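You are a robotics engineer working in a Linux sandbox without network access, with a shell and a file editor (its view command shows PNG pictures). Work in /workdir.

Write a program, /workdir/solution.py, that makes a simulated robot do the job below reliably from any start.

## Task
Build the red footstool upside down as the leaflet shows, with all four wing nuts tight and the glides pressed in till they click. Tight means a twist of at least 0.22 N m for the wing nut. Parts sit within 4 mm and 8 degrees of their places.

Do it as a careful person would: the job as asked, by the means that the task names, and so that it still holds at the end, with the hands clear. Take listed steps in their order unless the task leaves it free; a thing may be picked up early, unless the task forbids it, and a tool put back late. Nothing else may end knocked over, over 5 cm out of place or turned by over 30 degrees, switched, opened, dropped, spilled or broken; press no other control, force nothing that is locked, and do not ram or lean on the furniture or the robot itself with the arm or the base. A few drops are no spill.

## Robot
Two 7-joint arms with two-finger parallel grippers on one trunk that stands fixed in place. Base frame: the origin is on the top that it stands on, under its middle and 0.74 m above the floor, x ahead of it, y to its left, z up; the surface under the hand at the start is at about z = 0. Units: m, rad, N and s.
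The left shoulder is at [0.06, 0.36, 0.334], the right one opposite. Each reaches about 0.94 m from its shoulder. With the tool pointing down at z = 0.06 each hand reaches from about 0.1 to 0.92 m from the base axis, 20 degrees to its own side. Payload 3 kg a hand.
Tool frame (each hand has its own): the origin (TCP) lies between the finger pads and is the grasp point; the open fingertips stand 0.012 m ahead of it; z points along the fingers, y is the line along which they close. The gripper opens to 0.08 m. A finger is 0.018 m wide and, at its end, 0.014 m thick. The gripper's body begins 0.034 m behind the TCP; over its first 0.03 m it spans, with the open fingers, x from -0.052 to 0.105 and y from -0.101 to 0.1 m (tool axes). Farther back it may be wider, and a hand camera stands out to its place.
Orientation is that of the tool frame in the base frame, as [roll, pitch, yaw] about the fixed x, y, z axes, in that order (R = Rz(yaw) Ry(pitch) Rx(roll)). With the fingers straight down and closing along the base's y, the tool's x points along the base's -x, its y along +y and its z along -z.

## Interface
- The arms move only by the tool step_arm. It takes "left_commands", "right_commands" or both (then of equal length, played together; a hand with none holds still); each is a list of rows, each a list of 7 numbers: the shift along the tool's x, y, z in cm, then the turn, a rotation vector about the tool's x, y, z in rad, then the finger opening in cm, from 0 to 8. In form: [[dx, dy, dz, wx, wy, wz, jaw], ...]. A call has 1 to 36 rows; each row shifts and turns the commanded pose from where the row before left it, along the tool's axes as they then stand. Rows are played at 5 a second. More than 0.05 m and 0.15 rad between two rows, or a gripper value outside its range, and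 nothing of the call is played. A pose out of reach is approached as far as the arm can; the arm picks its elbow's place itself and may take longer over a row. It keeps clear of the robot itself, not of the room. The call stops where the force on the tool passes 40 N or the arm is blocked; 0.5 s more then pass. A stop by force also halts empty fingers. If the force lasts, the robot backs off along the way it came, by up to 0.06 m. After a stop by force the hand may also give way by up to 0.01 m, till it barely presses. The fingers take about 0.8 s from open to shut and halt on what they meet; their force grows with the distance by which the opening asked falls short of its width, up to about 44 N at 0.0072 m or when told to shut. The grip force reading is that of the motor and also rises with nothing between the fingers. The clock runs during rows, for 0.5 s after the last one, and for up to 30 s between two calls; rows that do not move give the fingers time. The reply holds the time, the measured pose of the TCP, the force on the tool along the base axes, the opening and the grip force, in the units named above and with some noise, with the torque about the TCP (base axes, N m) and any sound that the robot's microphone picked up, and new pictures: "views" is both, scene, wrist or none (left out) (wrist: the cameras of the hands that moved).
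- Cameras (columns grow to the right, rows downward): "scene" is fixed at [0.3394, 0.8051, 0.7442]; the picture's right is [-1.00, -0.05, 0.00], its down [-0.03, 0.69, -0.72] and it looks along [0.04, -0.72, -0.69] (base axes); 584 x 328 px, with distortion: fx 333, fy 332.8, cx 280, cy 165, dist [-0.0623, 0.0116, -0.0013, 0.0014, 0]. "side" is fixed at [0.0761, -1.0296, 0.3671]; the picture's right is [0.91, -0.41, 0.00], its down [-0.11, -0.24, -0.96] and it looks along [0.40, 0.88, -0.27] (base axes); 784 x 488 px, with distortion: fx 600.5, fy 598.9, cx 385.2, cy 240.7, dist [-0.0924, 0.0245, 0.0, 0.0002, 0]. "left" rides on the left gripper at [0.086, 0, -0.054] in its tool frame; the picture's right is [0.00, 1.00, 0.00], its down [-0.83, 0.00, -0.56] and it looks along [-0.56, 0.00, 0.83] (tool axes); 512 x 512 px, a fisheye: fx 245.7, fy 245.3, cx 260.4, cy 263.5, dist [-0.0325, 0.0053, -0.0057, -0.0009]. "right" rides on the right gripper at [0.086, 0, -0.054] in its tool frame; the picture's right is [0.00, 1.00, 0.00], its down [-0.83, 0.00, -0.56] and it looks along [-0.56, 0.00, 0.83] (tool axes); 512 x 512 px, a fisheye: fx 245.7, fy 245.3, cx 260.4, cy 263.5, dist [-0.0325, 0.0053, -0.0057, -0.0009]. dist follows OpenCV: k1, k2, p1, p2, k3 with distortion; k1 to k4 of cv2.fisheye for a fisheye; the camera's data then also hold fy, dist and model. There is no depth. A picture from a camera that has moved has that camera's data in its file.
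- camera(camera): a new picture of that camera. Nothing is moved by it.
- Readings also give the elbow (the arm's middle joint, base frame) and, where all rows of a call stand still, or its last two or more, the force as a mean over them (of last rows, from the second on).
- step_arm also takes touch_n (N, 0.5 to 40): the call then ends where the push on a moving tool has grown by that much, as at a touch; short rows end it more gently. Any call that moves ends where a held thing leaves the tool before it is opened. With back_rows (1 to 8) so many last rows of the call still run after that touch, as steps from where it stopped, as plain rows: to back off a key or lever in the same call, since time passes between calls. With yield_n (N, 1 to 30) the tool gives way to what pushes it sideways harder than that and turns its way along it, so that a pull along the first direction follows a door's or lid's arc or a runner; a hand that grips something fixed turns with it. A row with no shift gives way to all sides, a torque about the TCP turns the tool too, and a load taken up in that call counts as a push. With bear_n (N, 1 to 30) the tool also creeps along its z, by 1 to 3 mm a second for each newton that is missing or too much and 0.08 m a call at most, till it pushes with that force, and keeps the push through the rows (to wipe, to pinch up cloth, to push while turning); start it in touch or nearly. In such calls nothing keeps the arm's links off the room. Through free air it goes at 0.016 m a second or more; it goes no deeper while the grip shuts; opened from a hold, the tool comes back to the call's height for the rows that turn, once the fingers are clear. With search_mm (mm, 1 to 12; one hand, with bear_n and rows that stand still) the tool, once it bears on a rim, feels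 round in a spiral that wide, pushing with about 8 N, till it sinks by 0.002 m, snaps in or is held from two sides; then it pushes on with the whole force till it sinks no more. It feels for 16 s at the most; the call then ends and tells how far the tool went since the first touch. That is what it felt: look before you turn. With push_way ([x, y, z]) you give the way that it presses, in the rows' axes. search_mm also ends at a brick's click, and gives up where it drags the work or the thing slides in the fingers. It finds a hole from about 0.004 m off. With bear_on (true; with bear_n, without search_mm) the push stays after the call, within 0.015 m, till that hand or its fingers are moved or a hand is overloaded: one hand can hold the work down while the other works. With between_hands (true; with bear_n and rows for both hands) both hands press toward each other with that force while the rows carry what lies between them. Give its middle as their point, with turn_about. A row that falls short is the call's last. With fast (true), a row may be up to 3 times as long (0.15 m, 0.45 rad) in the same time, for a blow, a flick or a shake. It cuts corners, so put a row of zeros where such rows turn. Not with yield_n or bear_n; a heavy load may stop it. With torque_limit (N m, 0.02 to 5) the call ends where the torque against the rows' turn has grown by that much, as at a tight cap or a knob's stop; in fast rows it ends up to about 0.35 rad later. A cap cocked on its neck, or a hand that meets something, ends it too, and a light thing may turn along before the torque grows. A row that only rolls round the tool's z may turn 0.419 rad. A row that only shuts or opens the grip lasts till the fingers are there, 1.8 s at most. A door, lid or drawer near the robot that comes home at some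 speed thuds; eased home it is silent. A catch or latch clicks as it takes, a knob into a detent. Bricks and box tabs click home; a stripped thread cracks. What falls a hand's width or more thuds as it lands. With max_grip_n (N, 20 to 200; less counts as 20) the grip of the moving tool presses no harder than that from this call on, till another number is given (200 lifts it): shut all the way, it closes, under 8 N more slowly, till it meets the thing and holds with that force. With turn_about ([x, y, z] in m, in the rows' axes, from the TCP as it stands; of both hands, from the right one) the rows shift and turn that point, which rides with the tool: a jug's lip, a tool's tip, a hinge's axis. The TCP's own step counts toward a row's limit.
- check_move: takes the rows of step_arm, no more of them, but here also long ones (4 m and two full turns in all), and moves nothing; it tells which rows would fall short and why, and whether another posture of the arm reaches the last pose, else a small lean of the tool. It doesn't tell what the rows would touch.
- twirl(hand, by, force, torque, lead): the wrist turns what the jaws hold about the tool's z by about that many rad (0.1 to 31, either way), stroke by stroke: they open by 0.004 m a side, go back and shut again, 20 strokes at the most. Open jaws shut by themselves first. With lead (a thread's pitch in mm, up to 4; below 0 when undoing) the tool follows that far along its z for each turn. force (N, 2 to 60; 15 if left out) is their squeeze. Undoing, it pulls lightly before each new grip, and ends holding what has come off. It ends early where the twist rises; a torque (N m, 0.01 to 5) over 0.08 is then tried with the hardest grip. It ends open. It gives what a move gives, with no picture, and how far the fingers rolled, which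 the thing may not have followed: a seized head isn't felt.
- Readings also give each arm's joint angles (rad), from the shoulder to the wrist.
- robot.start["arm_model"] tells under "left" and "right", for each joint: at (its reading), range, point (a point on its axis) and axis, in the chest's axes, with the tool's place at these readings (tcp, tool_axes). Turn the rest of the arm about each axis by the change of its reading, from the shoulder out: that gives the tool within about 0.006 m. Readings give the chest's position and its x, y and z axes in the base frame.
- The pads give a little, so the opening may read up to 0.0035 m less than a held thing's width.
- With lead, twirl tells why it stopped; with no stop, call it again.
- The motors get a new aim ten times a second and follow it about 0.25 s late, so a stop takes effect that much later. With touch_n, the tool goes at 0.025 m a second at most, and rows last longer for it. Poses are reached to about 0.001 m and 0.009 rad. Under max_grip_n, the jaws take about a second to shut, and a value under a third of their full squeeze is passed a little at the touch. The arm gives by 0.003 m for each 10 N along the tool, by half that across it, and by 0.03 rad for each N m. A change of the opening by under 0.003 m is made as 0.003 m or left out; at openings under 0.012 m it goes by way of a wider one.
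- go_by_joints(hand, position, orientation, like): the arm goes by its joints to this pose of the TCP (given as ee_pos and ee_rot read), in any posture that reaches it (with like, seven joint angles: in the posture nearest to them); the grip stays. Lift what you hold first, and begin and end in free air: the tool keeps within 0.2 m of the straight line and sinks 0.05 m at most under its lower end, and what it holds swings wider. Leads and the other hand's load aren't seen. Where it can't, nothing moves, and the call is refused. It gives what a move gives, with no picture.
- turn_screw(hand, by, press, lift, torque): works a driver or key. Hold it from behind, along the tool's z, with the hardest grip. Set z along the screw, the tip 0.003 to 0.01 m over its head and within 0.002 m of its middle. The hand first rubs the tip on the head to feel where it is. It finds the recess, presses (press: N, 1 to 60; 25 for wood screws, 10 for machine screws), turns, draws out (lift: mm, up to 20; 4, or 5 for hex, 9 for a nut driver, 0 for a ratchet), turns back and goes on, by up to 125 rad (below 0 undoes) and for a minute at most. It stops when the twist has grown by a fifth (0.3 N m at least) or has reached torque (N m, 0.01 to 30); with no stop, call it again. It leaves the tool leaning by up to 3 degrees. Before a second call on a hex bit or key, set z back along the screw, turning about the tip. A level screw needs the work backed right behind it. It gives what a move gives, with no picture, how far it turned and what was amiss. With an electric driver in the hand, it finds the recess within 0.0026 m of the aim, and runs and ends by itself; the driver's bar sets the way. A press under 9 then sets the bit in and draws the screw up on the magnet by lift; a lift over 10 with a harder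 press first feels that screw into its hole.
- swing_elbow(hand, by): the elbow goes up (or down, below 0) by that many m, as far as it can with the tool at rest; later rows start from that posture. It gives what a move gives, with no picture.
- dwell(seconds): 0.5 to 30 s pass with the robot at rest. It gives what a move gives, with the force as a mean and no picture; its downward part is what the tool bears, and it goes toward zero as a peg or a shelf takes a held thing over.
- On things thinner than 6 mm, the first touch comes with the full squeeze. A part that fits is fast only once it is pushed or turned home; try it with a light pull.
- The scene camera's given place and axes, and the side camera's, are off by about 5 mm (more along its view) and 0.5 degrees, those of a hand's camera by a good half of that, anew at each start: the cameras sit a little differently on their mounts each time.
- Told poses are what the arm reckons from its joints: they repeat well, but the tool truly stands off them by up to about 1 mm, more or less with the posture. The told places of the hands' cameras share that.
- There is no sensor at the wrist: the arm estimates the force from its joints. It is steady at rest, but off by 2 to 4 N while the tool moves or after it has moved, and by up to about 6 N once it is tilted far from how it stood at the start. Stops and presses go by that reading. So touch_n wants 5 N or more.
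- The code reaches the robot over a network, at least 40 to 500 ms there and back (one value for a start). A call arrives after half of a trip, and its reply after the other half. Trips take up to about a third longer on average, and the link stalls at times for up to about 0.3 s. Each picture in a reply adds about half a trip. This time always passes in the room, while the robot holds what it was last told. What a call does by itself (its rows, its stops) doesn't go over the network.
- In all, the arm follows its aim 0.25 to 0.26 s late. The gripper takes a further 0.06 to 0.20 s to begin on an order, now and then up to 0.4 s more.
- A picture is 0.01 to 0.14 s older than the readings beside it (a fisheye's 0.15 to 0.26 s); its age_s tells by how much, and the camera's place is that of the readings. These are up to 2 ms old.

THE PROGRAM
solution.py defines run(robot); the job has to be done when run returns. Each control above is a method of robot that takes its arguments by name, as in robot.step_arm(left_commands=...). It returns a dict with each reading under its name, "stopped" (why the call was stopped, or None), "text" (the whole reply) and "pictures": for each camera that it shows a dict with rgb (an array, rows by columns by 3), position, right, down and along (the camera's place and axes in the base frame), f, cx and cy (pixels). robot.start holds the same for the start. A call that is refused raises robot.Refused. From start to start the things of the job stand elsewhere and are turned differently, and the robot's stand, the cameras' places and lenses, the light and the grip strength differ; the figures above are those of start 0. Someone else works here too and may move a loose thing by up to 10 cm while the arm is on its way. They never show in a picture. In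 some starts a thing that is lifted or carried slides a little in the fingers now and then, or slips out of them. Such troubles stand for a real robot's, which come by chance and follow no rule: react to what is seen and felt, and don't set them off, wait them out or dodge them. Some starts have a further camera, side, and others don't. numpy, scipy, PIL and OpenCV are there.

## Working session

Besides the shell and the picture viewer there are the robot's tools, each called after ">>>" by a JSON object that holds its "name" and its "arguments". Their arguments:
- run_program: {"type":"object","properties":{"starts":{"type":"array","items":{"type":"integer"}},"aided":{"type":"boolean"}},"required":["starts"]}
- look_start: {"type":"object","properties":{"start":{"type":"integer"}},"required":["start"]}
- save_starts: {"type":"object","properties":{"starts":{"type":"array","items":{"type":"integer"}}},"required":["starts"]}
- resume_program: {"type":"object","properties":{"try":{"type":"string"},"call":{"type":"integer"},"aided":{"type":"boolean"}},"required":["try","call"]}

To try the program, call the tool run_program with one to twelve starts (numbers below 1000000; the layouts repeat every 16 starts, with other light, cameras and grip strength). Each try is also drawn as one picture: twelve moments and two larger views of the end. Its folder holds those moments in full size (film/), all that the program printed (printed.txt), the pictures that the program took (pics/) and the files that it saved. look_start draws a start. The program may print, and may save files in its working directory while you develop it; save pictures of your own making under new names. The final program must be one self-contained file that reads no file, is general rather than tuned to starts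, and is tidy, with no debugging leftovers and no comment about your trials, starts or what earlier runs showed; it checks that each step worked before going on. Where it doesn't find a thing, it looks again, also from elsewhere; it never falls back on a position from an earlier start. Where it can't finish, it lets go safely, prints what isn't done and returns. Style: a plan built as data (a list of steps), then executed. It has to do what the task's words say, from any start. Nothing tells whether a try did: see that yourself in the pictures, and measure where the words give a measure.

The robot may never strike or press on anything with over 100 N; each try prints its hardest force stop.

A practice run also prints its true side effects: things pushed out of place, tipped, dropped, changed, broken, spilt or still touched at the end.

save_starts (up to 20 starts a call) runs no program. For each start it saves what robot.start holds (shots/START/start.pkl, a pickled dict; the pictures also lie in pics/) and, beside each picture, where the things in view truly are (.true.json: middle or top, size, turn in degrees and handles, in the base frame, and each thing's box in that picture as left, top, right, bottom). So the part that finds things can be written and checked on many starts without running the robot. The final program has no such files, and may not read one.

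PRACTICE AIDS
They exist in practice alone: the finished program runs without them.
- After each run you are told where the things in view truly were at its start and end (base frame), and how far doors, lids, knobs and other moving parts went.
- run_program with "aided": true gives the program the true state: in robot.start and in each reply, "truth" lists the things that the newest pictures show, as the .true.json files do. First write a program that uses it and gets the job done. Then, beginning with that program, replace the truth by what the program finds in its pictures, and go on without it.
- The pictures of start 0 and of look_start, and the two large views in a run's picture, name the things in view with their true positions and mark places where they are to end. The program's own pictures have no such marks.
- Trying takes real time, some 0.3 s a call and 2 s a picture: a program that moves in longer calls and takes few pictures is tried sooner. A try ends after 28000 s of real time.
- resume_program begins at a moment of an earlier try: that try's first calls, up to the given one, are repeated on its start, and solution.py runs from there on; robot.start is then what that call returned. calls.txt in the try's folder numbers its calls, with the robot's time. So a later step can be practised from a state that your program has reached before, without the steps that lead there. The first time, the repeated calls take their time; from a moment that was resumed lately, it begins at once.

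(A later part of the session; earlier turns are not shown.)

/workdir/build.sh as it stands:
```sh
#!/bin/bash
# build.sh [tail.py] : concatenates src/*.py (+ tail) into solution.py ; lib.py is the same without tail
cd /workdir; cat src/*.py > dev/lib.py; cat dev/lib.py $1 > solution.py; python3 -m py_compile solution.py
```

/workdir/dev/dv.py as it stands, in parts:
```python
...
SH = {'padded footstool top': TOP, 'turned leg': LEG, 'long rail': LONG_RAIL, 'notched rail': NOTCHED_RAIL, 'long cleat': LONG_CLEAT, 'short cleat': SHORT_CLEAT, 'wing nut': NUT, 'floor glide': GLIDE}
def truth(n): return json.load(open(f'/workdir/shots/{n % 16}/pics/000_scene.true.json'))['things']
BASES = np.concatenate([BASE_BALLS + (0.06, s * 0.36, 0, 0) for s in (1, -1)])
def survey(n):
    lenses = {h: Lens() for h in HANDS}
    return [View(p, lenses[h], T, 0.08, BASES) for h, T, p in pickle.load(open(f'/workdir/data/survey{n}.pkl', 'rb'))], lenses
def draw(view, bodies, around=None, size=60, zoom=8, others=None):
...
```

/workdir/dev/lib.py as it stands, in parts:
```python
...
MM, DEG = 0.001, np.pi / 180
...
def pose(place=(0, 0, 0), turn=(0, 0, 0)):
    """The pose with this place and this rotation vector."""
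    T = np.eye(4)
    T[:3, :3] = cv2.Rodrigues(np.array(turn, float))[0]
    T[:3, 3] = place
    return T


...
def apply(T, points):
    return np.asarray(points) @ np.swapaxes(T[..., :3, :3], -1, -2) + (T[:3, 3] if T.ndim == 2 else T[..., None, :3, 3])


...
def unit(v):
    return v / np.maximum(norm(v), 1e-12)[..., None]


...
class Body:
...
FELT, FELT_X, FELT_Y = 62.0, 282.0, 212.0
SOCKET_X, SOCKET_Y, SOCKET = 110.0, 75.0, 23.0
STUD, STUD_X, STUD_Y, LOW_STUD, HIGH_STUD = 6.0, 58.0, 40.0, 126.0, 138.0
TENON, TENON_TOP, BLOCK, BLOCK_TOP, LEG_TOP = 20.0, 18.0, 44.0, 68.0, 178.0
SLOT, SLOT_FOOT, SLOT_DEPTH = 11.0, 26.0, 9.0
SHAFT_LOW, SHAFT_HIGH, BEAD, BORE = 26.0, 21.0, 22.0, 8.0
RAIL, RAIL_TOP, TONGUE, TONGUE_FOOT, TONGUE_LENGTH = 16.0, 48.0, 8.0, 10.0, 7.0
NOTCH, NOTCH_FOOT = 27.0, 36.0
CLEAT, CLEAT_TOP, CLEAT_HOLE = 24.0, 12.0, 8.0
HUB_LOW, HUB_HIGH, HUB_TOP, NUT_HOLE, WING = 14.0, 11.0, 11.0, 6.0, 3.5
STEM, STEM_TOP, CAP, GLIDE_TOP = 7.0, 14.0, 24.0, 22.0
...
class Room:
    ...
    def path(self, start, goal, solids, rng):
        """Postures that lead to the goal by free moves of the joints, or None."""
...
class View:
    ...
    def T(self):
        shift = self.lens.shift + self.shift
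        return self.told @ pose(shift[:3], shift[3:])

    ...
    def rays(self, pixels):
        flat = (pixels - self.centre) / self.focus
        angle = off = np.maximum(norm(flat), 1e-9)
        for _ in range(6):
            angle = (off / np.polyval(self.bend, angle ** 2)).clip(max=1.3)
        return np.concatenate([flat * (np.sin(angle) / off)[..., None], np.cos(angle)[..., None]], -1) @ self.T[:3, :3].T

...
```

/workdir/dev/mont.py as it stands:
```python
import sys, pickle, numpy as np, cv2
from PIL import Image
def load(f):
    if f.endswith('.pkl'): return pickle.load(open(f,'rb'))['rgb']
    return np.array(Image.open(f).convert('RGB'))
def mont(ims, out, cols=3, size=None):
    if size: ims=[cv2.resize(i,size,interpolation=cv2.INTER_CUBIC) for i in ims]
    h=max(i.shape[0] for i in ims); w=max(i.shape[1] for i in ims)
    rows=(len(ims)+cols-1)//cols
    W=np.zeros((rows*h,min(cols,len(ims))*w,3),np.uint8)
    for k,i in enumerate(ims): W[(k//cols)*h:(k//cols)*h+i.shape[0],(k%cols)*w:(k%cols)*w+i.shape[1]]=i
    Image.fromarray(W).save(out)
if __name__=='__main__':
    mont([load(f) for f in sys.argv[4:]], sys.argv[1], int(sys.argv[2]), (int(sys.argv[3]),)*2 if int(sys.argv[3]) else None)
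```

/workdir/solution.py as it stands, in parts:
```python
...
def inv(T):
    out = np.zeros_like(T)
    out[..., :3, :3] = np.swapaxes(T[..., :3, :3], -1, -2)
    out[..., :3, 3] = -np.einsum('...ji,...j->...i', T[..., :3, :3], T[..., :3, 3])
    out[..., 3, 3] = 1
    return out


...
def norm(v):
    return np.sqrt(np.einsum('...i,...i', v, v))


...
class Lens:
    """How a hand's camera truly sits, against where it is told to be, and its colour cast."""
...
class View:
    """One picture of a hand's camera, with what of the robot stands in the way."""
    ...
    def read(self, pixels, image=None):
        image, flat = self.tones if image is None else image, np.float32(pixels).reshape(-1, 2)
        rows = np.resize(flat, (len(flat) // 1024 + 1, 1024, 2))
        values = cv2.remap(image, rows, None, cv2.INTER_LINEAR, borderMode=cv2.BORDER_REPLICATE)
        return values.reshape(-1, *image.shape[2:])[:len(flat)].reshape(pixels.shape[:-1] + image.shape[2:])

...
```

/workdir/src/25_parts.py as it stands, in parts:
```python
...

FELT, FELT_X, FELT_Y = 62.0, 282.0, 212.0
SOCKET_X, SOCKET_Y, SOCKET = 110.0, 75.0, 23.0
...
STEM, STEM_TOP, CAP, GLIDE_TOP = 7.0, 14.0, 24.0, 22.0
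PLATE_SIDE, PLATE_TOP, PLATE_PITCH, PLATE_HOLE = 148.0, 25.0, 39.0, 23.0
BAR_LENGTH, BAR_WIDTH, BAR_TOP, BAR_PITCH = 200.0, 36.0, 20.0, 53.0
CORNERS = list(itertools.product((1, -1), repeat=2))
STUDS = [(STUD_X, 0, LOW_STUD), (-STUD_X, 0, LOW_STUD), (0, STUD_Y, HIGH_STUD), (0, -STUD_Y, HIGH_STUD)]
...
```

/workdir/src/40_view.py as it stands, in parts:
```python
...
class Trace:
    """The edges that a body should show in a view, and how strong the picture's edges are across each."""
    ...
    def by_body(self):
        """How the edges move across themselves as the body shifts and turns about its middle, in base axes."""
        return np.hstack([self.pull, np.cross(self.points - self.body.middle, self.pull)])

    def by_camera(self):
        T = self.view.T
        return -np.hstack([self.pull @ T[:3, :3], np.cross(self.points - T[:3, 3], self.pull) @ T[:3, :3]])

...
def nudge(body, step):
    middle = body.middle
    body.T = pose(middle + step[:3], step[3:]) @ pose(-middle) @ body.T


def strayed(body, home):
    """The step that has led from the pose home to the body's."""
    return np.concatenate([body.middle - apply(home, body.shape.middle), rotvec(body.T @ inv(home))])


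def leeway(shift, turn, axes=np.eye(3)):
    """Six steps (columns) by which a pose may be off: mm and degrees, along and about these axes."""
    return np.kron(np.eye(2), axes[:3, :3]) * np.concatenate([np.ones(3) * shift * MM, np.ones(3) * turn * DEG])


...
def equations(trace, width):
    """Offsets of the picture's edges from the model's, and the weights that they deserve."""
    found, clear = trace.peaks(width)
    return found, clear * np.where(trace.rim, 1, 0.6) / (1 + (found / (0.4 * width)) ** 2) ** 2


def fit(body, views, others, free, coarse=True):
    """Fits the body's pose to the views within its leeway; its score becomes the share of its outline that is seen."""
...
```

View /workdir/pics/tmp.png

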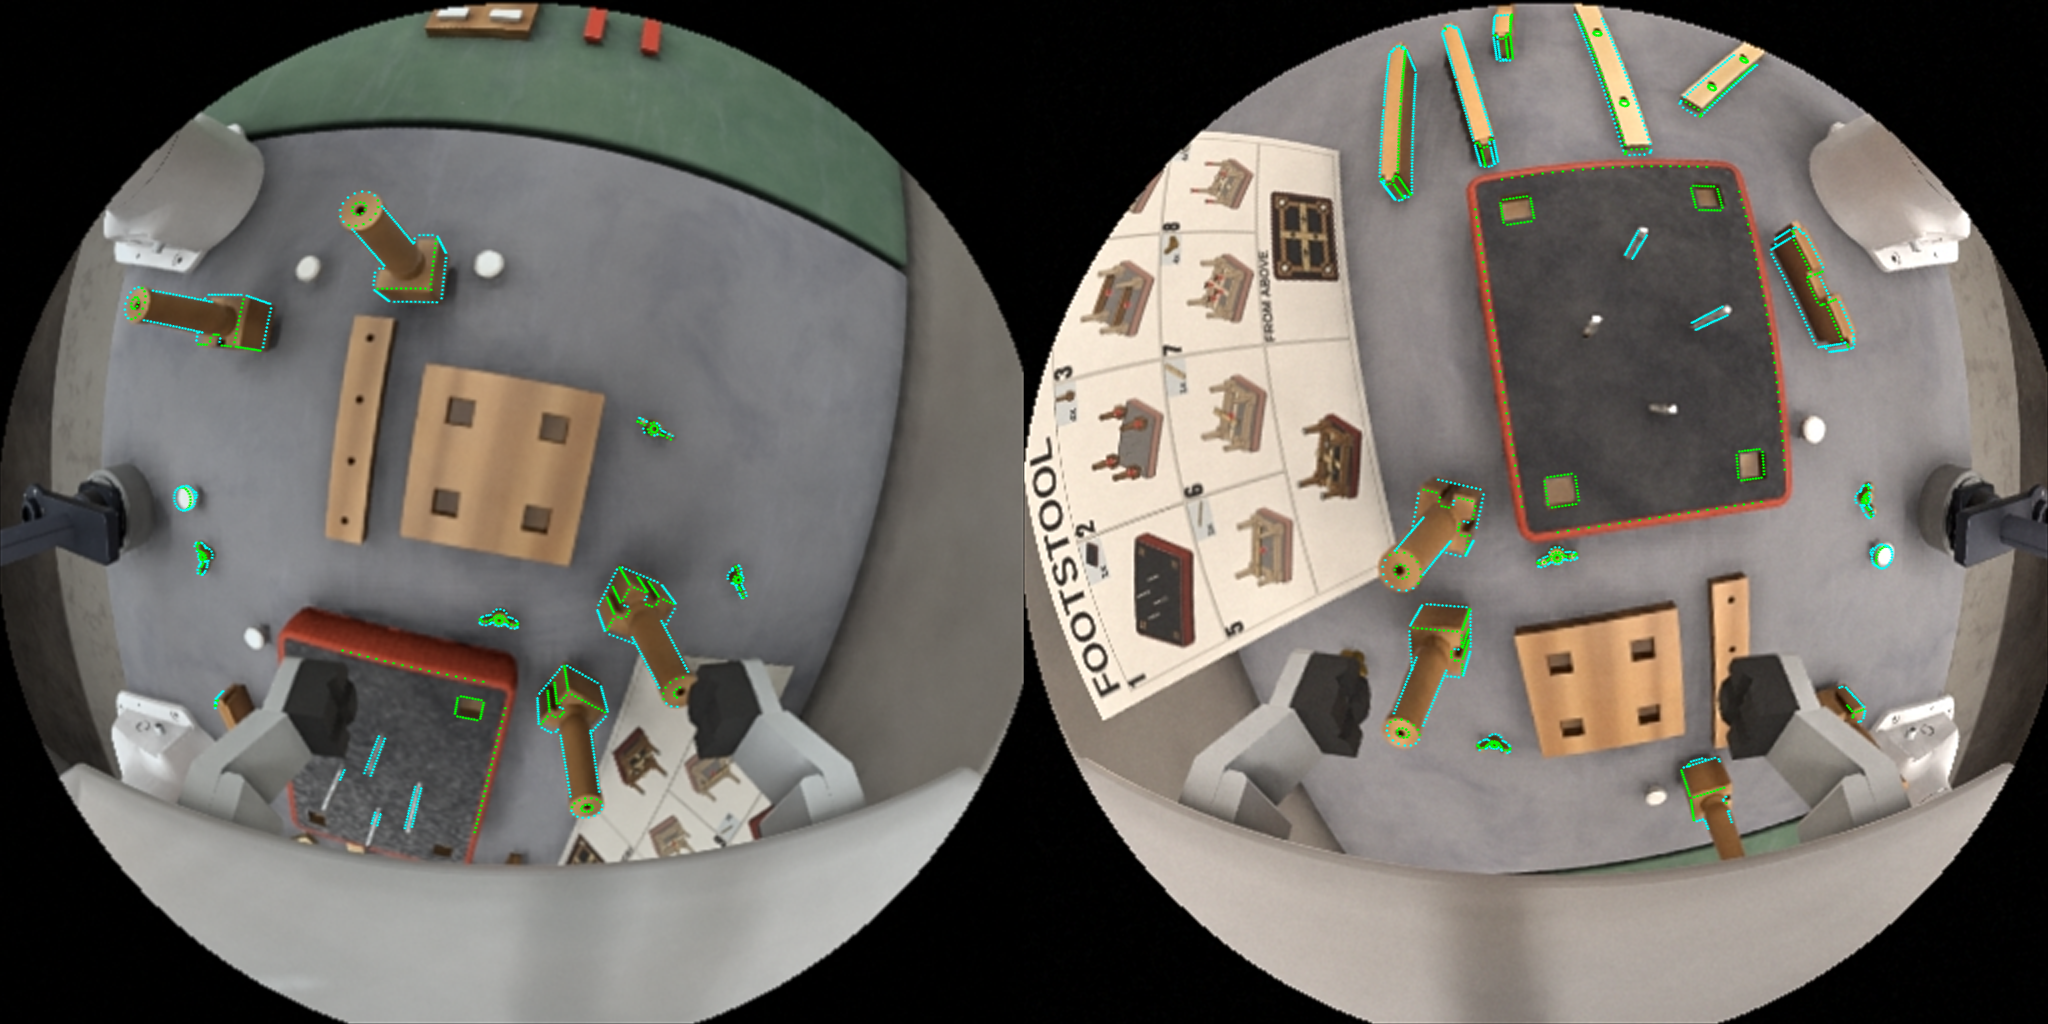

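```bash
cd /workdir && cat >> src/40_view.py <<'E'


def calibrate(bodies, views, others, widths=(4, 3, 2.5, 2, 1.5, 1.3, 1.3)):
    """Fits bodies that rest on the table and the places of the cameras together."""
    lenses, homes = list({id(v.lens): v.lens for v in views}.values()), [b.T for b in bodies]
    owners = bodies + lenses + views
    column = {id(owner): 6 * k + np.arange(6) for k, owner in enumerate(owners)}
    spread = np.concatenate([np.diag(leeway((5, 5, 0.1), (0.05, 0.05, 5)))] * len(bodies)
                            + [np.diag(leeway(2, 0.3))] * len(lenses) + [np.diag(leeway(0.1, 0.02))] * len(views))
    for width in widths:
        state = np.concatenate([strayed(b, home) for b, home in zip(bodies, homes)] + [o.shift for o in lenses + views])
        H, g = np.diag(spread ** -2), -state / spread ** 2
        for body, view in itertools.product(bodies, views):
            trace = Trace(body, view, others, int(2 * width) + 1)
            if len(trace):
                found, weight = equations(trace, width)
                J = np.hstack([trace.by_body(), trace.by_camera(), trace.by_camera()])
                k = np.concatenate([column[id(owner)] for owner in (body, view.lens, view)])
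                H[np.ix_(k, k)] += J.T * weight @ J
                g[k] += J.T * weight @ found
        steps = np.linalg.solve(H, g).reshape(-1, 6)
        for body, step in zip(bodies, steps):
            nudge(body, step)
        for owner, step in zip(lenses + views, steps[len(bodies):]):
            owner.shift = owner.shift + step
E
./build.sh && cat > /tmp/a.py <<'E'
import sys; sys.path.insert(0,'/workdir/dev')
from dv import *
for n in (4,14,10,11):
    views, lenses = survey(n)
    bodies=[]
    for t in truth(n):
        if t['tilt']==0: b=Body(SH[t['name']], pose((*t['centre'][:2],0), Z*t['yaw']*DEG)); bodies.append(b)
    homes=[b.T for b in bodies]
    t0=time.time()
    calibrate(bodies, views, bodies)
    print(time.time()-t0, [ (l.shift[:3]*1000, l.shift[3:]/DEG) for l in lenses.values()])
    print(np.array([np.r_[v.shift[:3]*1000,v.shift[3:]/DEG] for v in views]).std(0))
    for b,h in zip(bodies,homes):
        fit(b, views, bodies, leeway((4,4,0.1),(0.1,0.1,4)), False)
        if n==4: print(b.shape.name, round(b.score,2), strayed(b,h)[:2]*1000, round(strayed(b,h)[5]/DEG,1))
    e=np.array([strayed(b,h)[:2]*1000 for b,h in zip(bodies,homes)]); print('err', e.mean(0), e.std(0), np.mean([b.score for b in bodies]))
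    if n==4: mont([draw(views[k],bodies,b.middle,40,6) for k,b in ((6,bodies[0]),(1,bodies[1]),(1,bodies[3]),(9,bodies[8]),(9,bodies[5]),(9,bodies[10]),(6,bodies[7]),(6,bodies[11]))],'/workdir/pics/tmp.png',4)
E
python3 /tmp/a.py
```

```text
2.1499743461608887 [(array([ 0.315, -0.364, -2.886]), array([-0.134, -0.052, -0.227])), (array([0.506, 2.63 , 2.409]), array([ 0.036, -0.121, -0.159]))]
[0.017 0.028 0.014 0.007 0.006 0.009]
top 0.65 [0.553 0.273] 0.3
leg 0.79 [ 0.791 -0.204] 1.1
leg 0.8 [ 1.559 -1.001] -0.6
leg 0.78 [ 0.384 -0.384] 0.5
leg 0.75 [1.024 0.057] 0.2
long rail 0.89 [ 0.786 -0.384] -0.0
long rail 0.92 [ 0.611 -0.671] -0.2
notched rail 0.88 [ 0.126 -0.432] -0.2
notched rail 0.84 [ 0.362 -0.883] 0.0
long cleat 0.82 [ 0.26  -0.756] 0.0
short cleat 0.84 [ 0.248 -0.868] 0.1
wing nut 0.77 [ 0.792 -1.505] -0.5
wing nut 0.81 [ 1.826 -1.088] 0.7
wing nut 0.84 [ 1.512 -0.558] -1.1
wing nut 0.86 [ 1.227 -0.401] -0.3
glide 0.63 [ 1.606 -0.61 ] -0.0
err [ 0.854 -0.588] [0.529 0.427] 0.8040508494921268
1.9680635929107666 [(array([-0.669,  0.095, -0.029]), array([-0.196, -0.047,  0.03 ])), (array([-0.762,  1.259,  0.269]), array([-0.362, -0.175, -0.068]))]
[0.052 0.015 0.011 0.006 0.015 0.007]
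err [-0.017  0.042] [0.671 0.591] 0.7711443606079205
2.202183961868286 [(array([-0.182,  0.602, -5.917]), array([-0.06 ,  0.196,  0.158])), (array([4.634, 0.806, 1.074]), array([-0.091,  0.106,  0.025]))]
[0.038 0.021 0.023 0.01  0.011 0.008]
err [-0.502  0.051] [0.621 0.617] 0.7486930273583908
1.9999194145202637 [(array([-0.178,  1.407,  4.693]), array([ 0.109, -0.068, -0.112])), (array([ 0.997,  0.501, -5.255]), array([-0.118,  0.121,  0.033]))]
[0.047 0.027 0.015 0.009 0.015 0.008]
err [0.34  0.009] [0.344 0.281] 0.8135438390668414
```

View /workdir/pics/tmp.png

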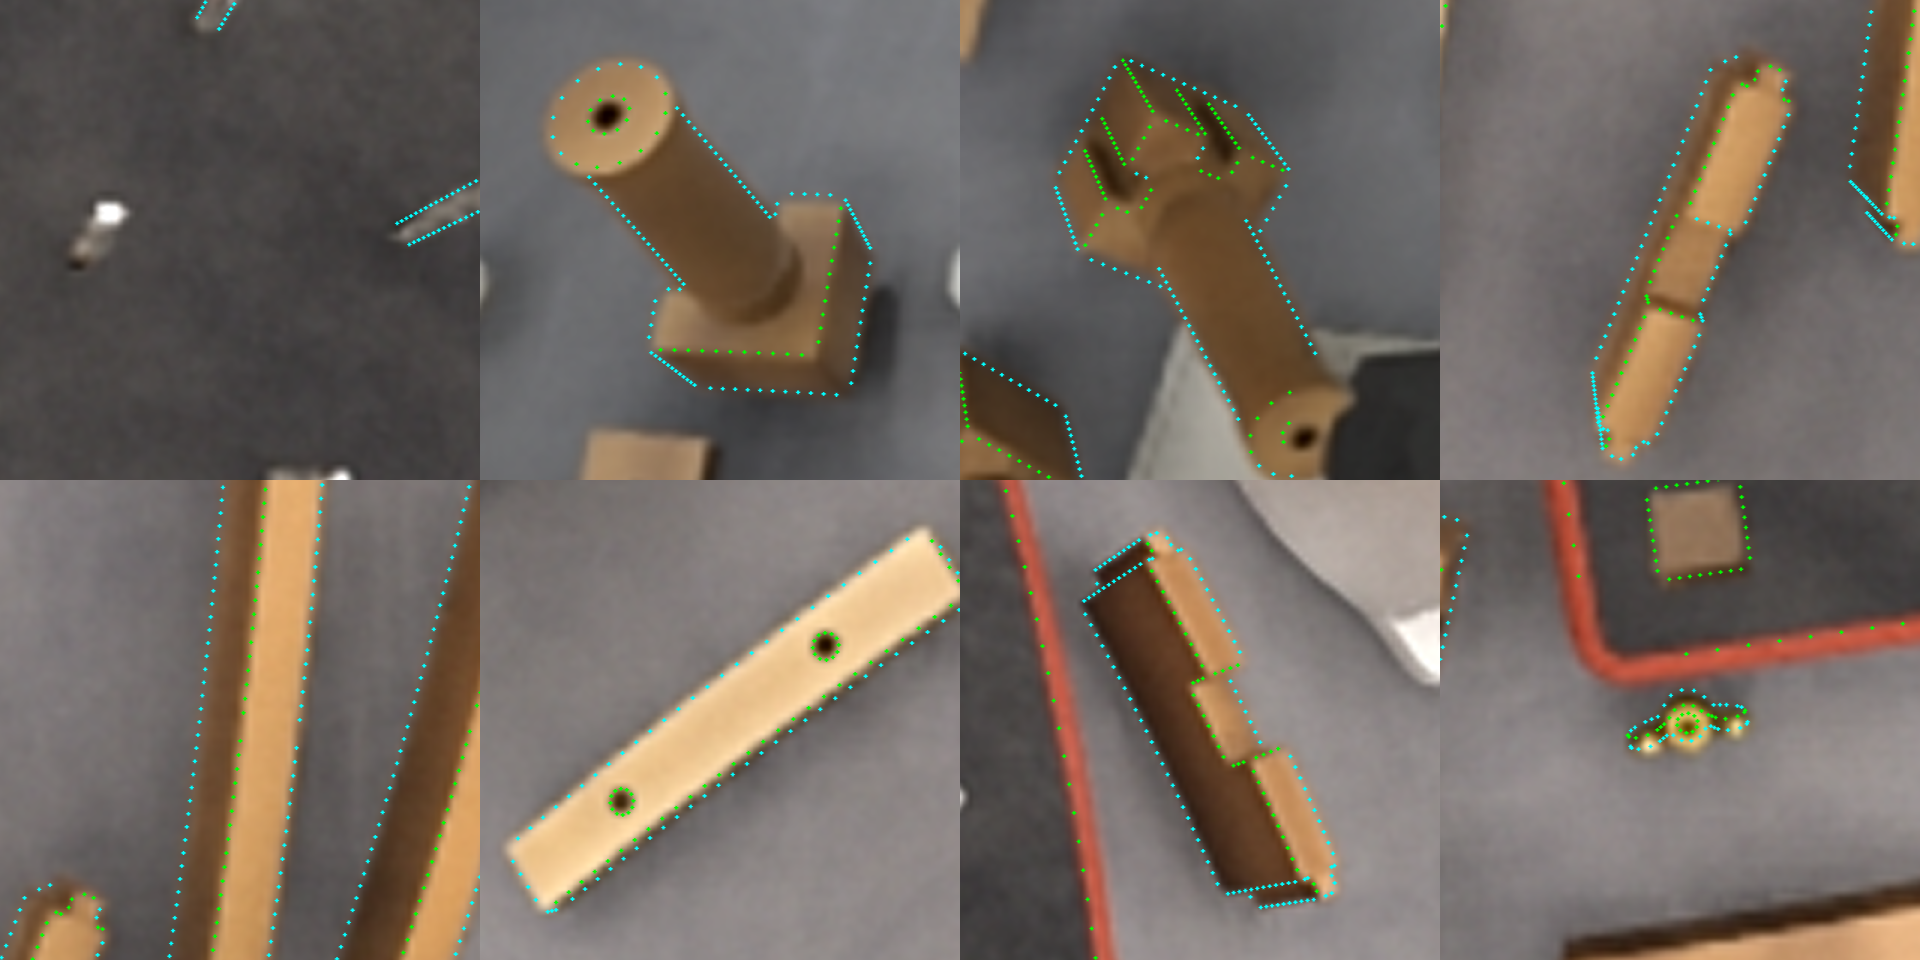

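```bash
cd /workdir && cat > dev/dims.py <<'E'
"""dims refinement: scenes = list of (bodies, views)"""
import sys; sys.path.insert(0,'/workdir/dev')
from dv import *
SRC = open('/workdir/src/25_parts.py').read()
HEAD, TAIL = SRC[:SRC.index('CORNERS =')], SRC[SRC.index('CORNERS ='):]
def dims0():
    g = {}; exec(HEAD, g); return {k: v for k, v in g.items() if k.isupper()}
def shapes(d):
    g = dict(vars(lib)); g.update(d); exec(TAIL, g); return {v.name: v for v in g.values() if isinstance(v, Shape)}
def close(f, lenses, opening=0.08):
    p = pickle.load(open(f, 'rb')); v = View(p, None or Lens(), np.eye(4), opening, BASES)
    cam = pose((0.086, 0, -0.054)); cam[:3, :3] = np.array([[0, 1, 0], [-np.cos(34*DEG), 0, -np.sin(34*DEG)], [-np.sin(34*DEG), 0, np.cos(34*DEG)]]).T
    hand = 'left' if abs(p['cx'] - 260.4) < 99 and f_hand(f) == 'left' else 'right'
    return View(p, lenses[hand], v.told @ inv(cam), opening, BASES)
def refine(scenes, d, names, rounds=4, sig=1.0):
    d0 = dict(d)
    for it in range(rounds):
        S = shapes(d); alt = {k: shapes({**d, k: d[k] + 0.2}) for k in names}
        diff = {k: [n for n in S if alt[k][n].edges.shape != S[n].edges.shape or alt[k][n].lathe.shape != S[n].lathe.shape or not (np.allclose(alt[k][n].edges, S[n].edges, atol=1e-7) and np.allclose(alt[k][n].lathe, S[n].lathe, atol=1e-7))] for k in names}
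        P = len(names); Hs, gs = np.eye(P) / sig ** 2, np.array([(d0[k] - d[k]) / sig ** 2 for k in names])
        for bodies, views in scenes:
            for b in bodies: b.shape = S[b.shape.name]
            calibrate(bodies, views, bodies, (2, 1.5))
            lenses = list({id(v.lens): v.lens for v in views}.values()); owners = bodies + lenses + views
            col = {id(o): P + 6 * k + np.arange(6) for k, o in enumerate(owners)}
            spread = np.concatenate([np.diag(leeway((5, 5, 0.1), (0.05, 0.05, 5)))] * len(bodies) + [np.diag(leeway(2, 0.3))] * len(lenses) + [np.diag(leeway(0.1, 0.02))] * len(views))
            H = np.diag(np.r_[np.zeros(P), spread ** -2]); g = np.zeros(len(H))
            for b in bodies:
                for v in views:
                    t = Trace(b, v, bodies, 4)
                    if len(t) < 3: continue
                    found, w = equations(t, 2.0); D = np.zeros((len(t), P))
                    for i, k in enumerate(names):
                        if b.shape.name in diff[k]:
                            u = Trace(Body(alt[k][b.shape.name], b.T), v, [], 0)
                            if not len(u): continue
                            dist, j = cKDTree(np.c_[u.points * 1000, np.abs(u.normals) * 5]).query(np.c_[t.points * 1000, np.abs(t.normals) * 5])
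                            D[:, i] = np.where(dist < 0.6, (t.pull * (u.points[j] - t.points)).sum(1) / 0.2, 0)
                    J = np.hstack([D, t.by_body(), t.by_camera(), t.by_camera()]); k = np.r_[np.arange(P), col[id(b)], col[id(v.lens)], col[id(v)]]
                    w = w * np.minimum(norm(t.pull) / 1000, 2) ** 2
                    H[np.ix_(k, k)] += J.T * w @ J; g[k] += J.T * w @ found
            A = np.linalg.solve(H[P:, P:], np.c_[H[P:, :P], g[P:]])
            Hs += H[:P, :P] - H[:P, P:] @ A[:, :P]; gs += g[:P] - H[:P, P:] @ A[:, P]
        step = np.linalg.solve(Hs, gs); sd = np.sqrt(np.diag(np.linalg.inv(Hs)))
        for k, s in zip(names, step): d[k] += s
    print(', '.join(f'{k} {d0[k]:.1f}->{d[k]:.2f}({s:.2f})' for k, s in zip(names, sd)))
    S = shapes(d)
    for bodies, views in scenes:
        for b in bodies: b.shape = S[b.shape.name]
    return d
E
grep -n "look\|hand\|left\|right" runs/003_start0/solution.py | tail -32; python3 -c "
import json
for t in json.load(open('/workdir/shots/0/pics/000_scene.true.json'))['things']: print(t['name'],t['centre'],t['yaw'],t['tilt'])"
```

```text
14:    def __init__(s, robot, hand):
15:        s.robot, s.hand = robot, hand
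20:        s.pos = np.array(r[s.hand + '_ee_pos']); s.rot = rpy(r[s.hand + '_ee_rot'])
37:            r = s.robot.step_arm(**{s.hand + '_commands': rows[:36]}, **kw)
45:        if e > 0.003: print(s.hand, 'short by', e, r['text']); s.sync()
51:        r = s.robot.camera(camera=s.hand)
52:        p = r['pictures'][s.hand]
57:    L, R = Arm(robot, 'left'), Arm(robot, 'right')
padded footstool top [0.372, -0.058, 0.069] -89.0 0
turned leg [0.142, 0.068, 0.089] 34.0 0
turned leg [0.08, 0.122, 0.02] 0.0 95
turned leg [0.564, 0.24, 0.089] -116.0 0
turned leg [0.538, -0.052, 0.089] -76.0 0
long rail [0.438, -0.369, 0.024] -69.0 0
long rail [0.441, -0.546, 0.024] 8.0 0
notched rail [0.343, -0.323, 0.024] -82.0 0
notched rail [0.581, -0.371, 0.024] -84.0 0
long cleat [0.247, -0.346, 0.006] 115.0 0
short cleat [0.176, -0.11, 0.006] 66.0 0
wing nut [0.245, 0.331, 0.01] -48.0 0
wing nut [0.539, 0.335, 0.01] 169.0 0
wing nut [0.203, 0.194, 0.01] -172.0 0
wing nut [0.15, 0.141, 0.01] -86.0 0
floor glide [0.209, 0.258, 0.011] -118.0 0
```

```bash
cd /workdir && sed -n '57,90p' runs/003_start0/solution.py; python3 - <<'E'
import pickle,glob
for f in sorted(glob.glob('/workdir/runs/003_start0/*.pkl')):
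    p=pickle.load(open(f,'rb')); print(f[-12:],p['position'],p['f'],p['cx'],p['cy'],end=' | ')
v=pickle.load(open('/workdir/data/survey0.pkl','rb'))
for k in (0,5): print(v[k][2]['f'],v[k][2]['cx'],v[k][2]['cy'],v[k][2]['position'],v[k][2]['down'])
v=pickle.load(open('/workdir/data/survey3.pkl','rb'))
for k in (0,5): print(v[k][2]['f'],v[k][2]['cx'],v[k][2]['cy'])
E
```

```text
    L, R = Arm(robot, 'left'), Arm(robot, 'right')
    L.go([0.45, 0.45, 0.35])
    def view(A, name, tgt, yaw, pitch, dist, up=0.33):
        p, M = A.cam_pose(tgt, np.radians(yaw), np.radians(pitch), dist)
        print(name, p)
        if up:
            A.go([A.p[0], A.p[1], max(up, A.p[2])])
            A.go([p[0], p[1], max(up, p[2])], M)
        A.go(p, M)
        A.pic(name)
    view(R, 'top_a', [0.372, -0.058, 0.05], 0, 34, 0.30)
    view(R, 'top_b', [0.372, -0.058, 0.05], 0, 0, 0.27)
    view(R, 'top_c', [0.30, -0.165, 0.05], 0, 20, 0.14)
    view(R, 'rail_a', [0.343, -0.323, 0.03], 0, 0, 0.16)
    view(R, 'rail_b', [0.438, -0.369, 0.03], 21, 0, 0.17)
    view(R, 'rail_c', [0.438, -0.369, 0.03], 21, 34, 0.17)
    view(R, 'rail_d', [0.581, -0.371, 0.03], 6, -10, 0.15)
    view(R, 'rail_e', [0.35, -0.56, 0.03], -40, 0, 0.15)
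    view(R, 'cleat_a', [0.247, -0.346, 0.01], 25, 25, 0.2)
    view(R, 'cleat_b', [0.176, -0.11, 0.01], 60, 25, 0.2)
    R.go([R.p[0], R.p[1], 0.35]); R.go([0.45, -0.45, 0.35], down())
    view(L, 'leg_a', [0.564, 0.24, 0.05], 0, 0, 0.26)
    view(L, 'leg_b', [0.564, 0.24, 0.05], -70, 0, 0.26)
    view(L, 'leg_c', [0.564, 0.24, 0.05], 0, 34, 0.27)
    view(L, 'nut_a', [0.539, 0.335, 0.01], -90, 0, 0.12)
    view(L, 'nut_b', [0.245, 0.331, 0.01], -90, 10, 0.12)
    view(L, 'glide_a', [0.31, 0.39, 0.01], 0, -10, 0.14)
    view(L, 'lying_a', [0.08, 0.122, 0.02], -90, 20, 0.32)
    view(L, 'plate', [0.40, 0.2, 0.02], -90, 20, 0.22)
/cleat_a.pkl [ 0.2186 -0.3594  0.2079] 245.7 260.4 263.5 | /cleat_b.pkl [ 0.1602 -0.1382  0.2071] 245.7 260.4 263.5 | /glide_a.pkl [0.212  0.3909 0.3155] 245.7 260.4 263.5 | t0/leg_a.pkl [0.4181 0.24   0.2661] 245.7 260.4 263.5 | t0/leg_b.pkl [0.5131 0.3763 0.2657] 245.7 260.4 263.5 | t0/leg_c.pkl [0.5638 0.2404 0.3206] 245.7 260.4 263.5 | /lying_a.pkl [0.0787 0.2    0.3311] 245.7 260.4 263.5 | t0/nut_a.pkl [0.5386 0.4024 0.1096] 245.7 260.4 263.5 | t0/nut_b.pkl [0.2442 0.3796 0.3401] 245.7 260.4 263.5 | t0/plate.pkl [0.3987 0.2525 0.2345] 245.7 260.4 263.5 | 0/rail_a.pkl [ 0.2528 -0.3236  0.1633] 245.7 260.4 263.5 | 0/rail_b.pkl [ 0.3492 -0.4036  0.1715] 245.7 260.4 263.5 | 0/rail_c.pkl [ 0.4376 -0.3692  0.2002] 245.7 260.4 263.5 | 0/rail_d.pkl [ 0.4769 -0.3819  0.1377] 245.7 260.4 263.5 | 0/rail_e.pkl [ 0.2855 -0.5067  0.1545] 245.7 260.4 263.5 | t0/top_a.pkl [ 0.3719 -0.0575  0.3501] 245.7 260.4 263.5 | t0/top_b.pkl [ 0.2203 -0.0581  0.2739] 245.7 260.4 263.5 | t0/top_c.pkl [ 0.266  -0.1657  0.1865] 245.7 260.4 263.5 | 245.7 260.4 263.5 [0.5512 0.3331 0.4455] [0.8542 0.496  0.156 ]
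245.7 260.4 263.5 [ 0.5521 -0.3332  0.4459] [ 0.8542 -0.4942  0.1613]
245.7 260.4 263.5
245.7 260.4 263.5
```

```bash
cd /workdir && sed -i "s/hand = 'left' if abs.*/hand = 'right' if any(k in f for k in ('top_', 'rail_', 'cleat_')) else 'left'/" dev/dims.py && cat > /tmp/a.py <<'E'
import sys, glob; sys.path.insert(0,'/workdir/dev')
from dims import *
def scene(n):
    views, lenses = survey(n)
    bodies=[Body(SH[t['name']], pose((*t['centre'][:2],0), Z*t['yaw']*DEG)) for t in truth(n) if t['tilt']==0 and t['foot_top_z'][0]==0]
    calibrate(bodies, views, bodies)
    if n==0:
        views += [close(f, lenses) for f in sorted(glob.glob('/workdir/runs/003_start0/*.pkl'))]
        calibrate(bodies, views, bodies)
    return bodies, views
sc=[scene(n) for n in (0,14,11)]
d=dims0()
names='FELT FELT_X FELT_Y SOCKET_X SOCKET_Y SOCKET STUD STUD_X STUD_Y TENON TENON_TOP BLOCK_TOP SLOT SLOT_FOOT SLOT_DEPTH SHAFT_LOW SHAFT_HIGH BEAD BORE TONGUE TONGUE_FOOT TONGUE_LENGTH NOTCH NOTCH_FOOT CLEAT_HOLE RAIL CLEAT BLOCK LEG_TOP RAIL_TOP CLEAT_TOP HUB_LOW HUB_HIGH HUB_TOP NUT_HOLE WING STEM_TOP CAP GLIDE_TOP'.split()
d=refine(sc,d,names,3,1.5)
pickle.dump(([(b.shape.name,b.T) for b in sc[0][0]],sc[0][1]),open('/tmp/sc0.pkl','wb'))
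bodies,views=sc[0]
fs=sorted(glob.glob('/workdir/runs/003_start0/*.pkl')); V={f.split('/')[-1][:-4]:v for f,v in zip(fs,views[10:])}
B=bodies
mont([draw(V['top_c'],B,apply(B[0].T,(0.11,-0.075,0.062)),40,6),draw(V['top_c'],B,apply(B[0].T,(0.05,0,0.09)),80,3),draw(V['leg_a'],B,apply(B[2].T,(0,0,0.05)),40,6),draw(V['leg_a'],B,apply(B[2].T,(0,0,0.16)),40,6),
 draw(V['rail_a'],B,apply(B[6].T,(0.04,0,0.03)),60,4),draw(V['rail_d'],B,apply(B[7].T,(-0.04,0,0.03)),60,4),draw(V['nut_a'],B,B[11].middle,48,5),draw(V['cleat_b'],B,B[9].middle,60,4)],'/workdir/pics/tmp.png',4)
E
time python3 /tmp/a.py
```

```text
FELT 62.0->63.59(0.22), FELT_X 282.0->279.66(0.30), FELT_Y 212.0->208.18(0.28), SOCKET_X 110.0->110.50(0.12), SOCKET_Y 75.0->75.54(0.14), SOCKET 23.0->22.33(0.30), STUD 6.0->5.22(0.10), STUD_X 58.0->58.03(0.08), STUD_Y 40.0->40.07(0.08), TENON 20.0->20.69(0.57), TENON_TOP 18.0->14.32(0.20), BLOCK_TOP 68.0->63.32(0.18), SLOT 11.0->9.62(0.25), SLOT_FOOT 26.0->26.00(1.50), SLOT_DEPTH 9.0->8.68(1.37), SHAFT_LOW 26.0->28.46(0.19), SHAFT_HIGH 21.0->21.71(0.22), BEAD 22.0->24.22(0.13), BORE 8.0->5.58(0.18), TONGUE 8.0->7.29(0.10), TONGUE_FOOT 10.0->9.77(0.33), TONGUE_LENGTH 7.0->6.74(0.05), NOTCH 27.0->26.76(0.15), NOTCH_FOOT 36.0->35.06(0.16), CLEAT_HOLE 8.0->7.40(0.13), RAIL 16.0->15.72(0.04), CLEAT 24.0->24.09(0.07), BLOCK 44.0->43.47(0.08), LEG_TOP 178.0->178.63(0.17), RAIL_TOP 48.0->47.19(0.08), CLEAT_TOP 12.0->11.36(0.15), HUB_LOW 14.0->14.04(0.25), HUB_HIGH 11.0->11.88(0.21), HUB_TOP 11.0->10.95(0.21), NUT_HOLE 6.0->5.48(0.23), WING 3.5->3.48(0.13), STEM_TOP 14.0->17.24(0.91), CAP 24.0->23.42(0.30), GLIDE_TOP 22.0->19.61(0.42)
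real	0m43.679s
user	0m46.179s
sys	0m0.563s
```

View /workdir/pics/tmp.png

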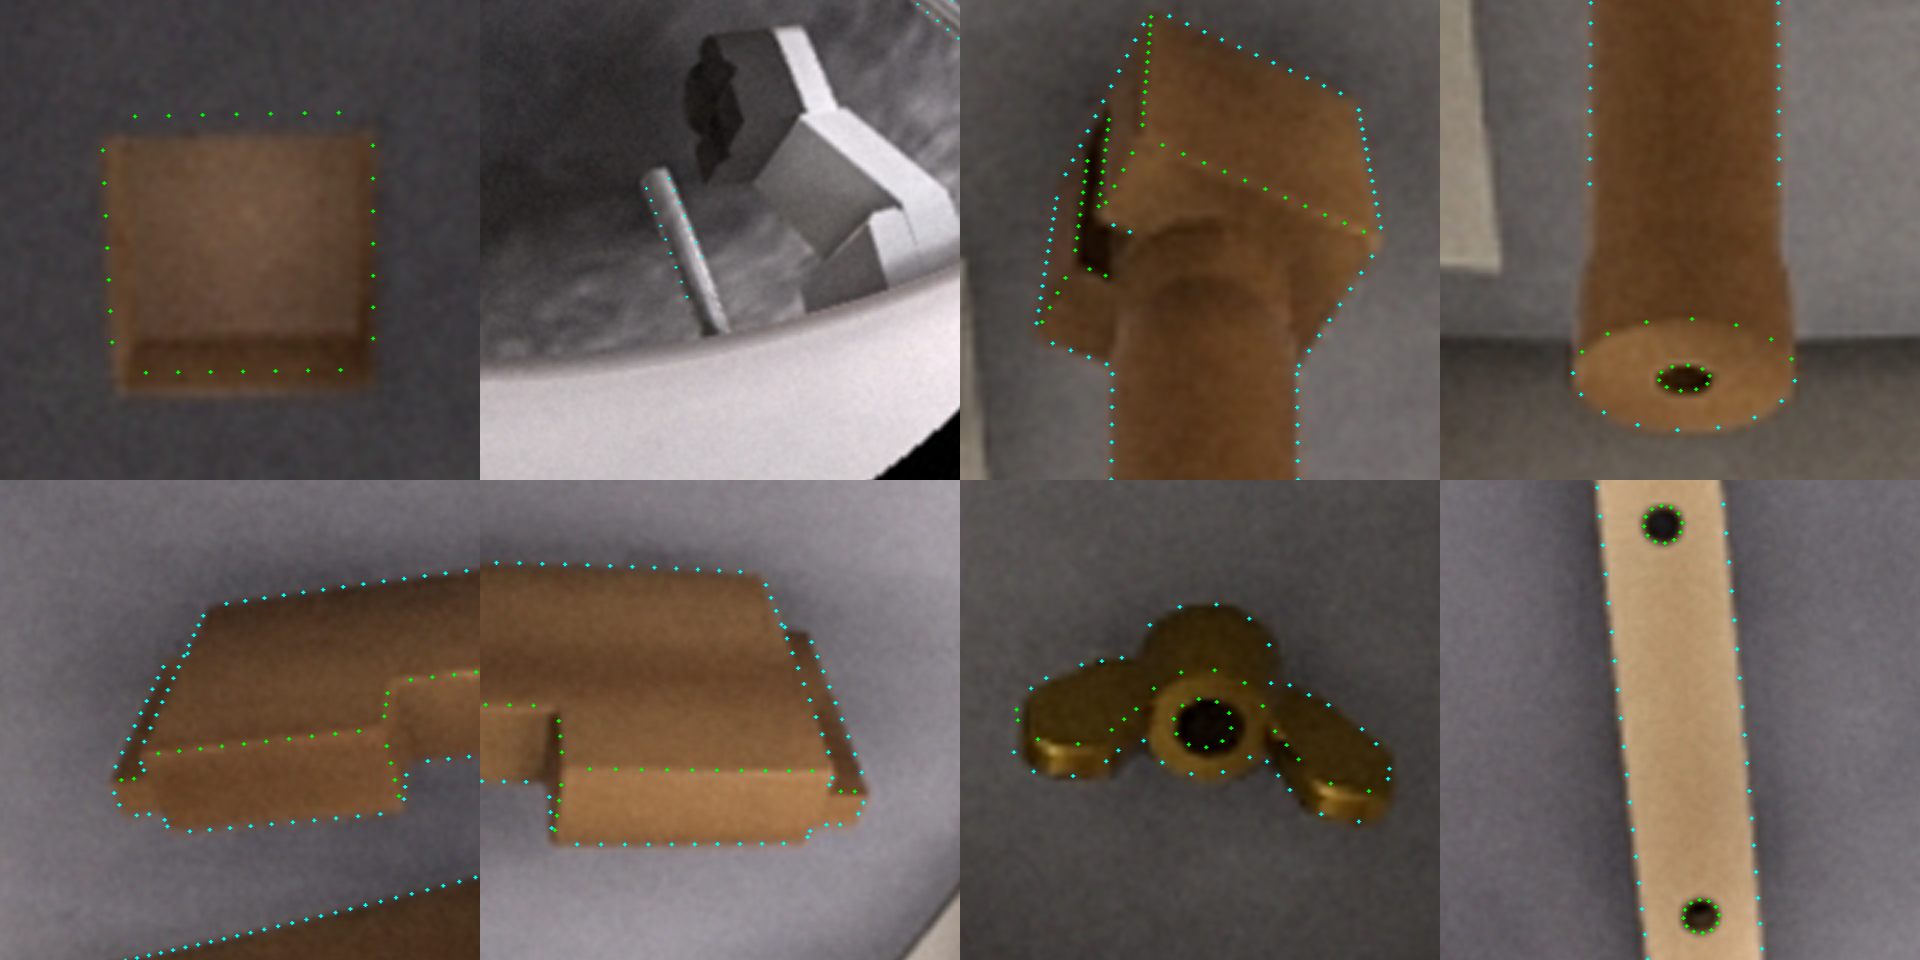

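```bash
cd /workdir && python3 - <<'E'
s=open('src/25_parts.py').read()
a=s.index('FELT, FELT_X'); b=s.index('PLATE_SIDE,')
s=s[:a]+'''FELT, FELT_X, FELT_Y = 64.0, 279.5, 208.5
SOCKET_X, SOCKET_Y, SOCKET = 110.0, 75.0, 22.0
STUD, STUD_X, STUD_Y, LOW_STUD, HIGH_STUD = 5.4, 58.0, 40.0, 126.0, 138.0
TENON, TENON_TOP, BLOCK, BLOCK_TOP, LEG_TOP = 20.0, 14.0, 44.0, 64.0, 178.0
SLOT, SLOT_FOOT, SLOT_DEPTH = 9.6, 22.0, 8.0
SHAFT_LOW, SHAFT_HIGH, BEAD, BORE = 28.5, 22.0, 24.0, 5.8
RAIL, RAIL_TOP, TONGUE, TONGUE_FOOT, TONGUE_LENGTH = 16.0, 48.0, 7.5, 10.0, 6.7
NOTCH, NOTCH_FOOT = 26.6, 35.5
CLEAT, CLEAT_TOP, CLEAT_HOLE = 24.0, 12.0, 7.5
HUB_LOW, HUB_HIGH, HUB_TOP, NUT_HOLE, WING = 14.0, 12.0, 11.0, 6.0, 3.5
STEM, STEM_TOP, CAP, GLIDE_TOP = 5.4, 16.0, 24.0, 22.0
'''+s[b:]
open('src/25_parts.py','w').write(s)
E
./build.sh; python3 - <<'E'
import pickle,sys
sys.path.insert(0,'/workdir/dev')
from mont import mont
import cv2, numpy as np
ims=[]
for n,ks in ((4,(5,6)),(14,(0,5)),(0,(0,5))):
    v=pickle.load(open(f'/workdir/data/survey{n}.pkl','rb'))
    for k in ks: ims.append(v[k][2]['rgb'])
mont(ims,'/workdir/pics/tmp.png',3)
E
```

```text
(no output)
```

View /workdir/pics/tmp.png

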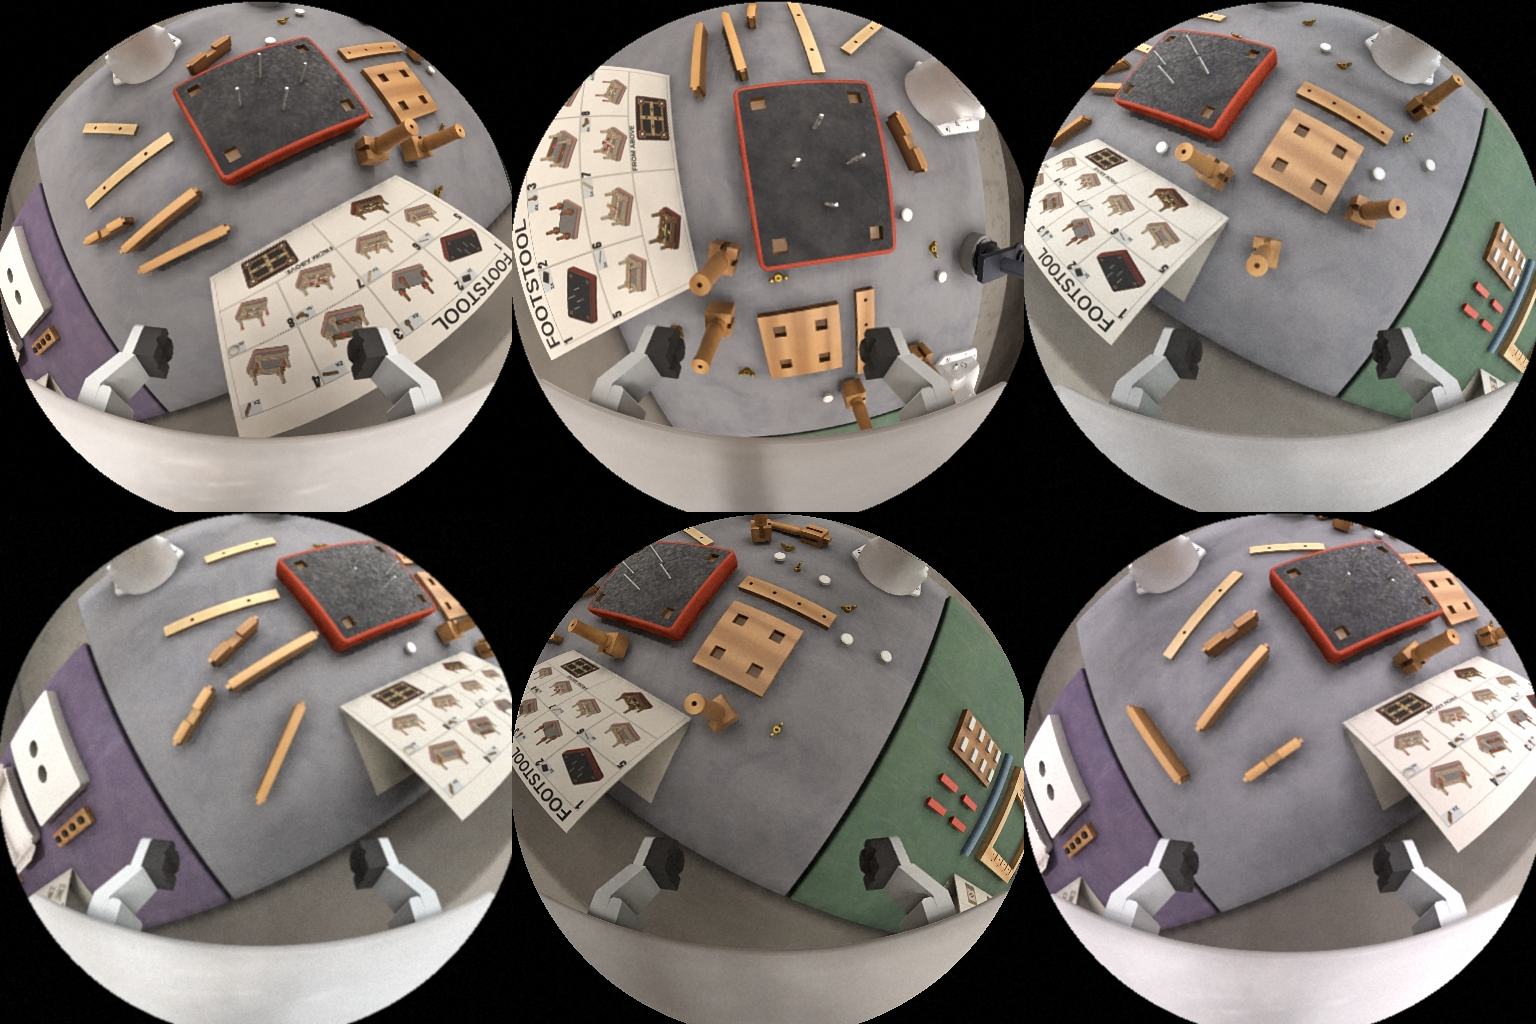

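View /workdir/shots/4/pics/000_scene.png

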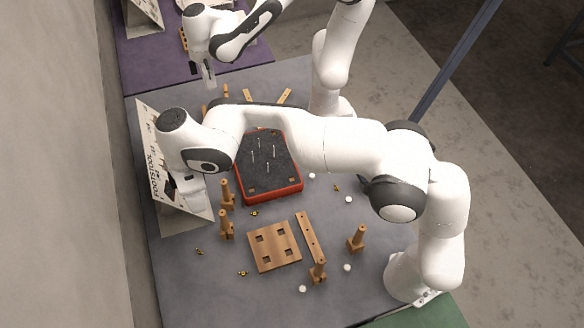

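```bash
cd /workdir && cat > /tmp/a.py <<'E'
import sys; sys.path.insert(0,'/workdir/dev')
from dv import *
def onz(v,uv,z=0): d=v.rays(np.array(uv,float)); e=v.T[:3,3]; return e+d*(z-e[2])/d[2]
def onplane(v,uv,p,n): d=v.rays(np.array(uv,float)); e=v.T[:3,3]; return e+d*((p-e)@n)/(d@n)
for n,A,B,TA,TB,F in ((14,(0,(205,218)),(5,(341,194)),(0,(86,344)),(5,(463,309)),(0,(162,302))),(0,(0,(183,204)),(5,(319,210)),(0,(56,320)),(5,(428,340)),(0,(140,290))),(4,(5,(395,176)),(5,(211,278)),(6,(40,360)),None,None)):
    views,lenses=survey(n)
    bodies=[Body(SH[t['name']], pose((*t['centre'][:2],0), Z*t['yaw']*DEG)) for t in truth(n) if t['tilt']==0 and t['foot_top_z'][0]==0]
    calibrate(bodies, views, bodies)
    a,b=onz(views[A[0]],A[1]),onz(views[B[0]],B[1]); u=unit(a-b)
    print(n,a,b,norm(a-b),onplane(views[TA[0]],TA[1],a,u), TB and onplane(views[TB[0]],TB[1],b,u), F and onz(views[F[0]],F[1]))
E
python3 /tmp/a.py
```

```text
14 [0.595 0.237 0.   ] [ 0.577 -0.177  0.   ] 0.4140499862012552 [0.745 0.23  0.266] [ 0.733 -0.184  0.262] [0.786 0.233 0.   ]
0 [0.589 0.19  0.   ] [ 0.586 -0.229  0.   ] 0.41877710465908674 [0.741 0.189 0.266] [ 0.754 -0.23   0.243] [0.784 0.185 0.   ]
4 [ 0.597 -0.043  0.   ] [ 0.594 -0.464  0.   ] 0.4213007540947826 [ 0.745 -0.044  0.265] None None
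```

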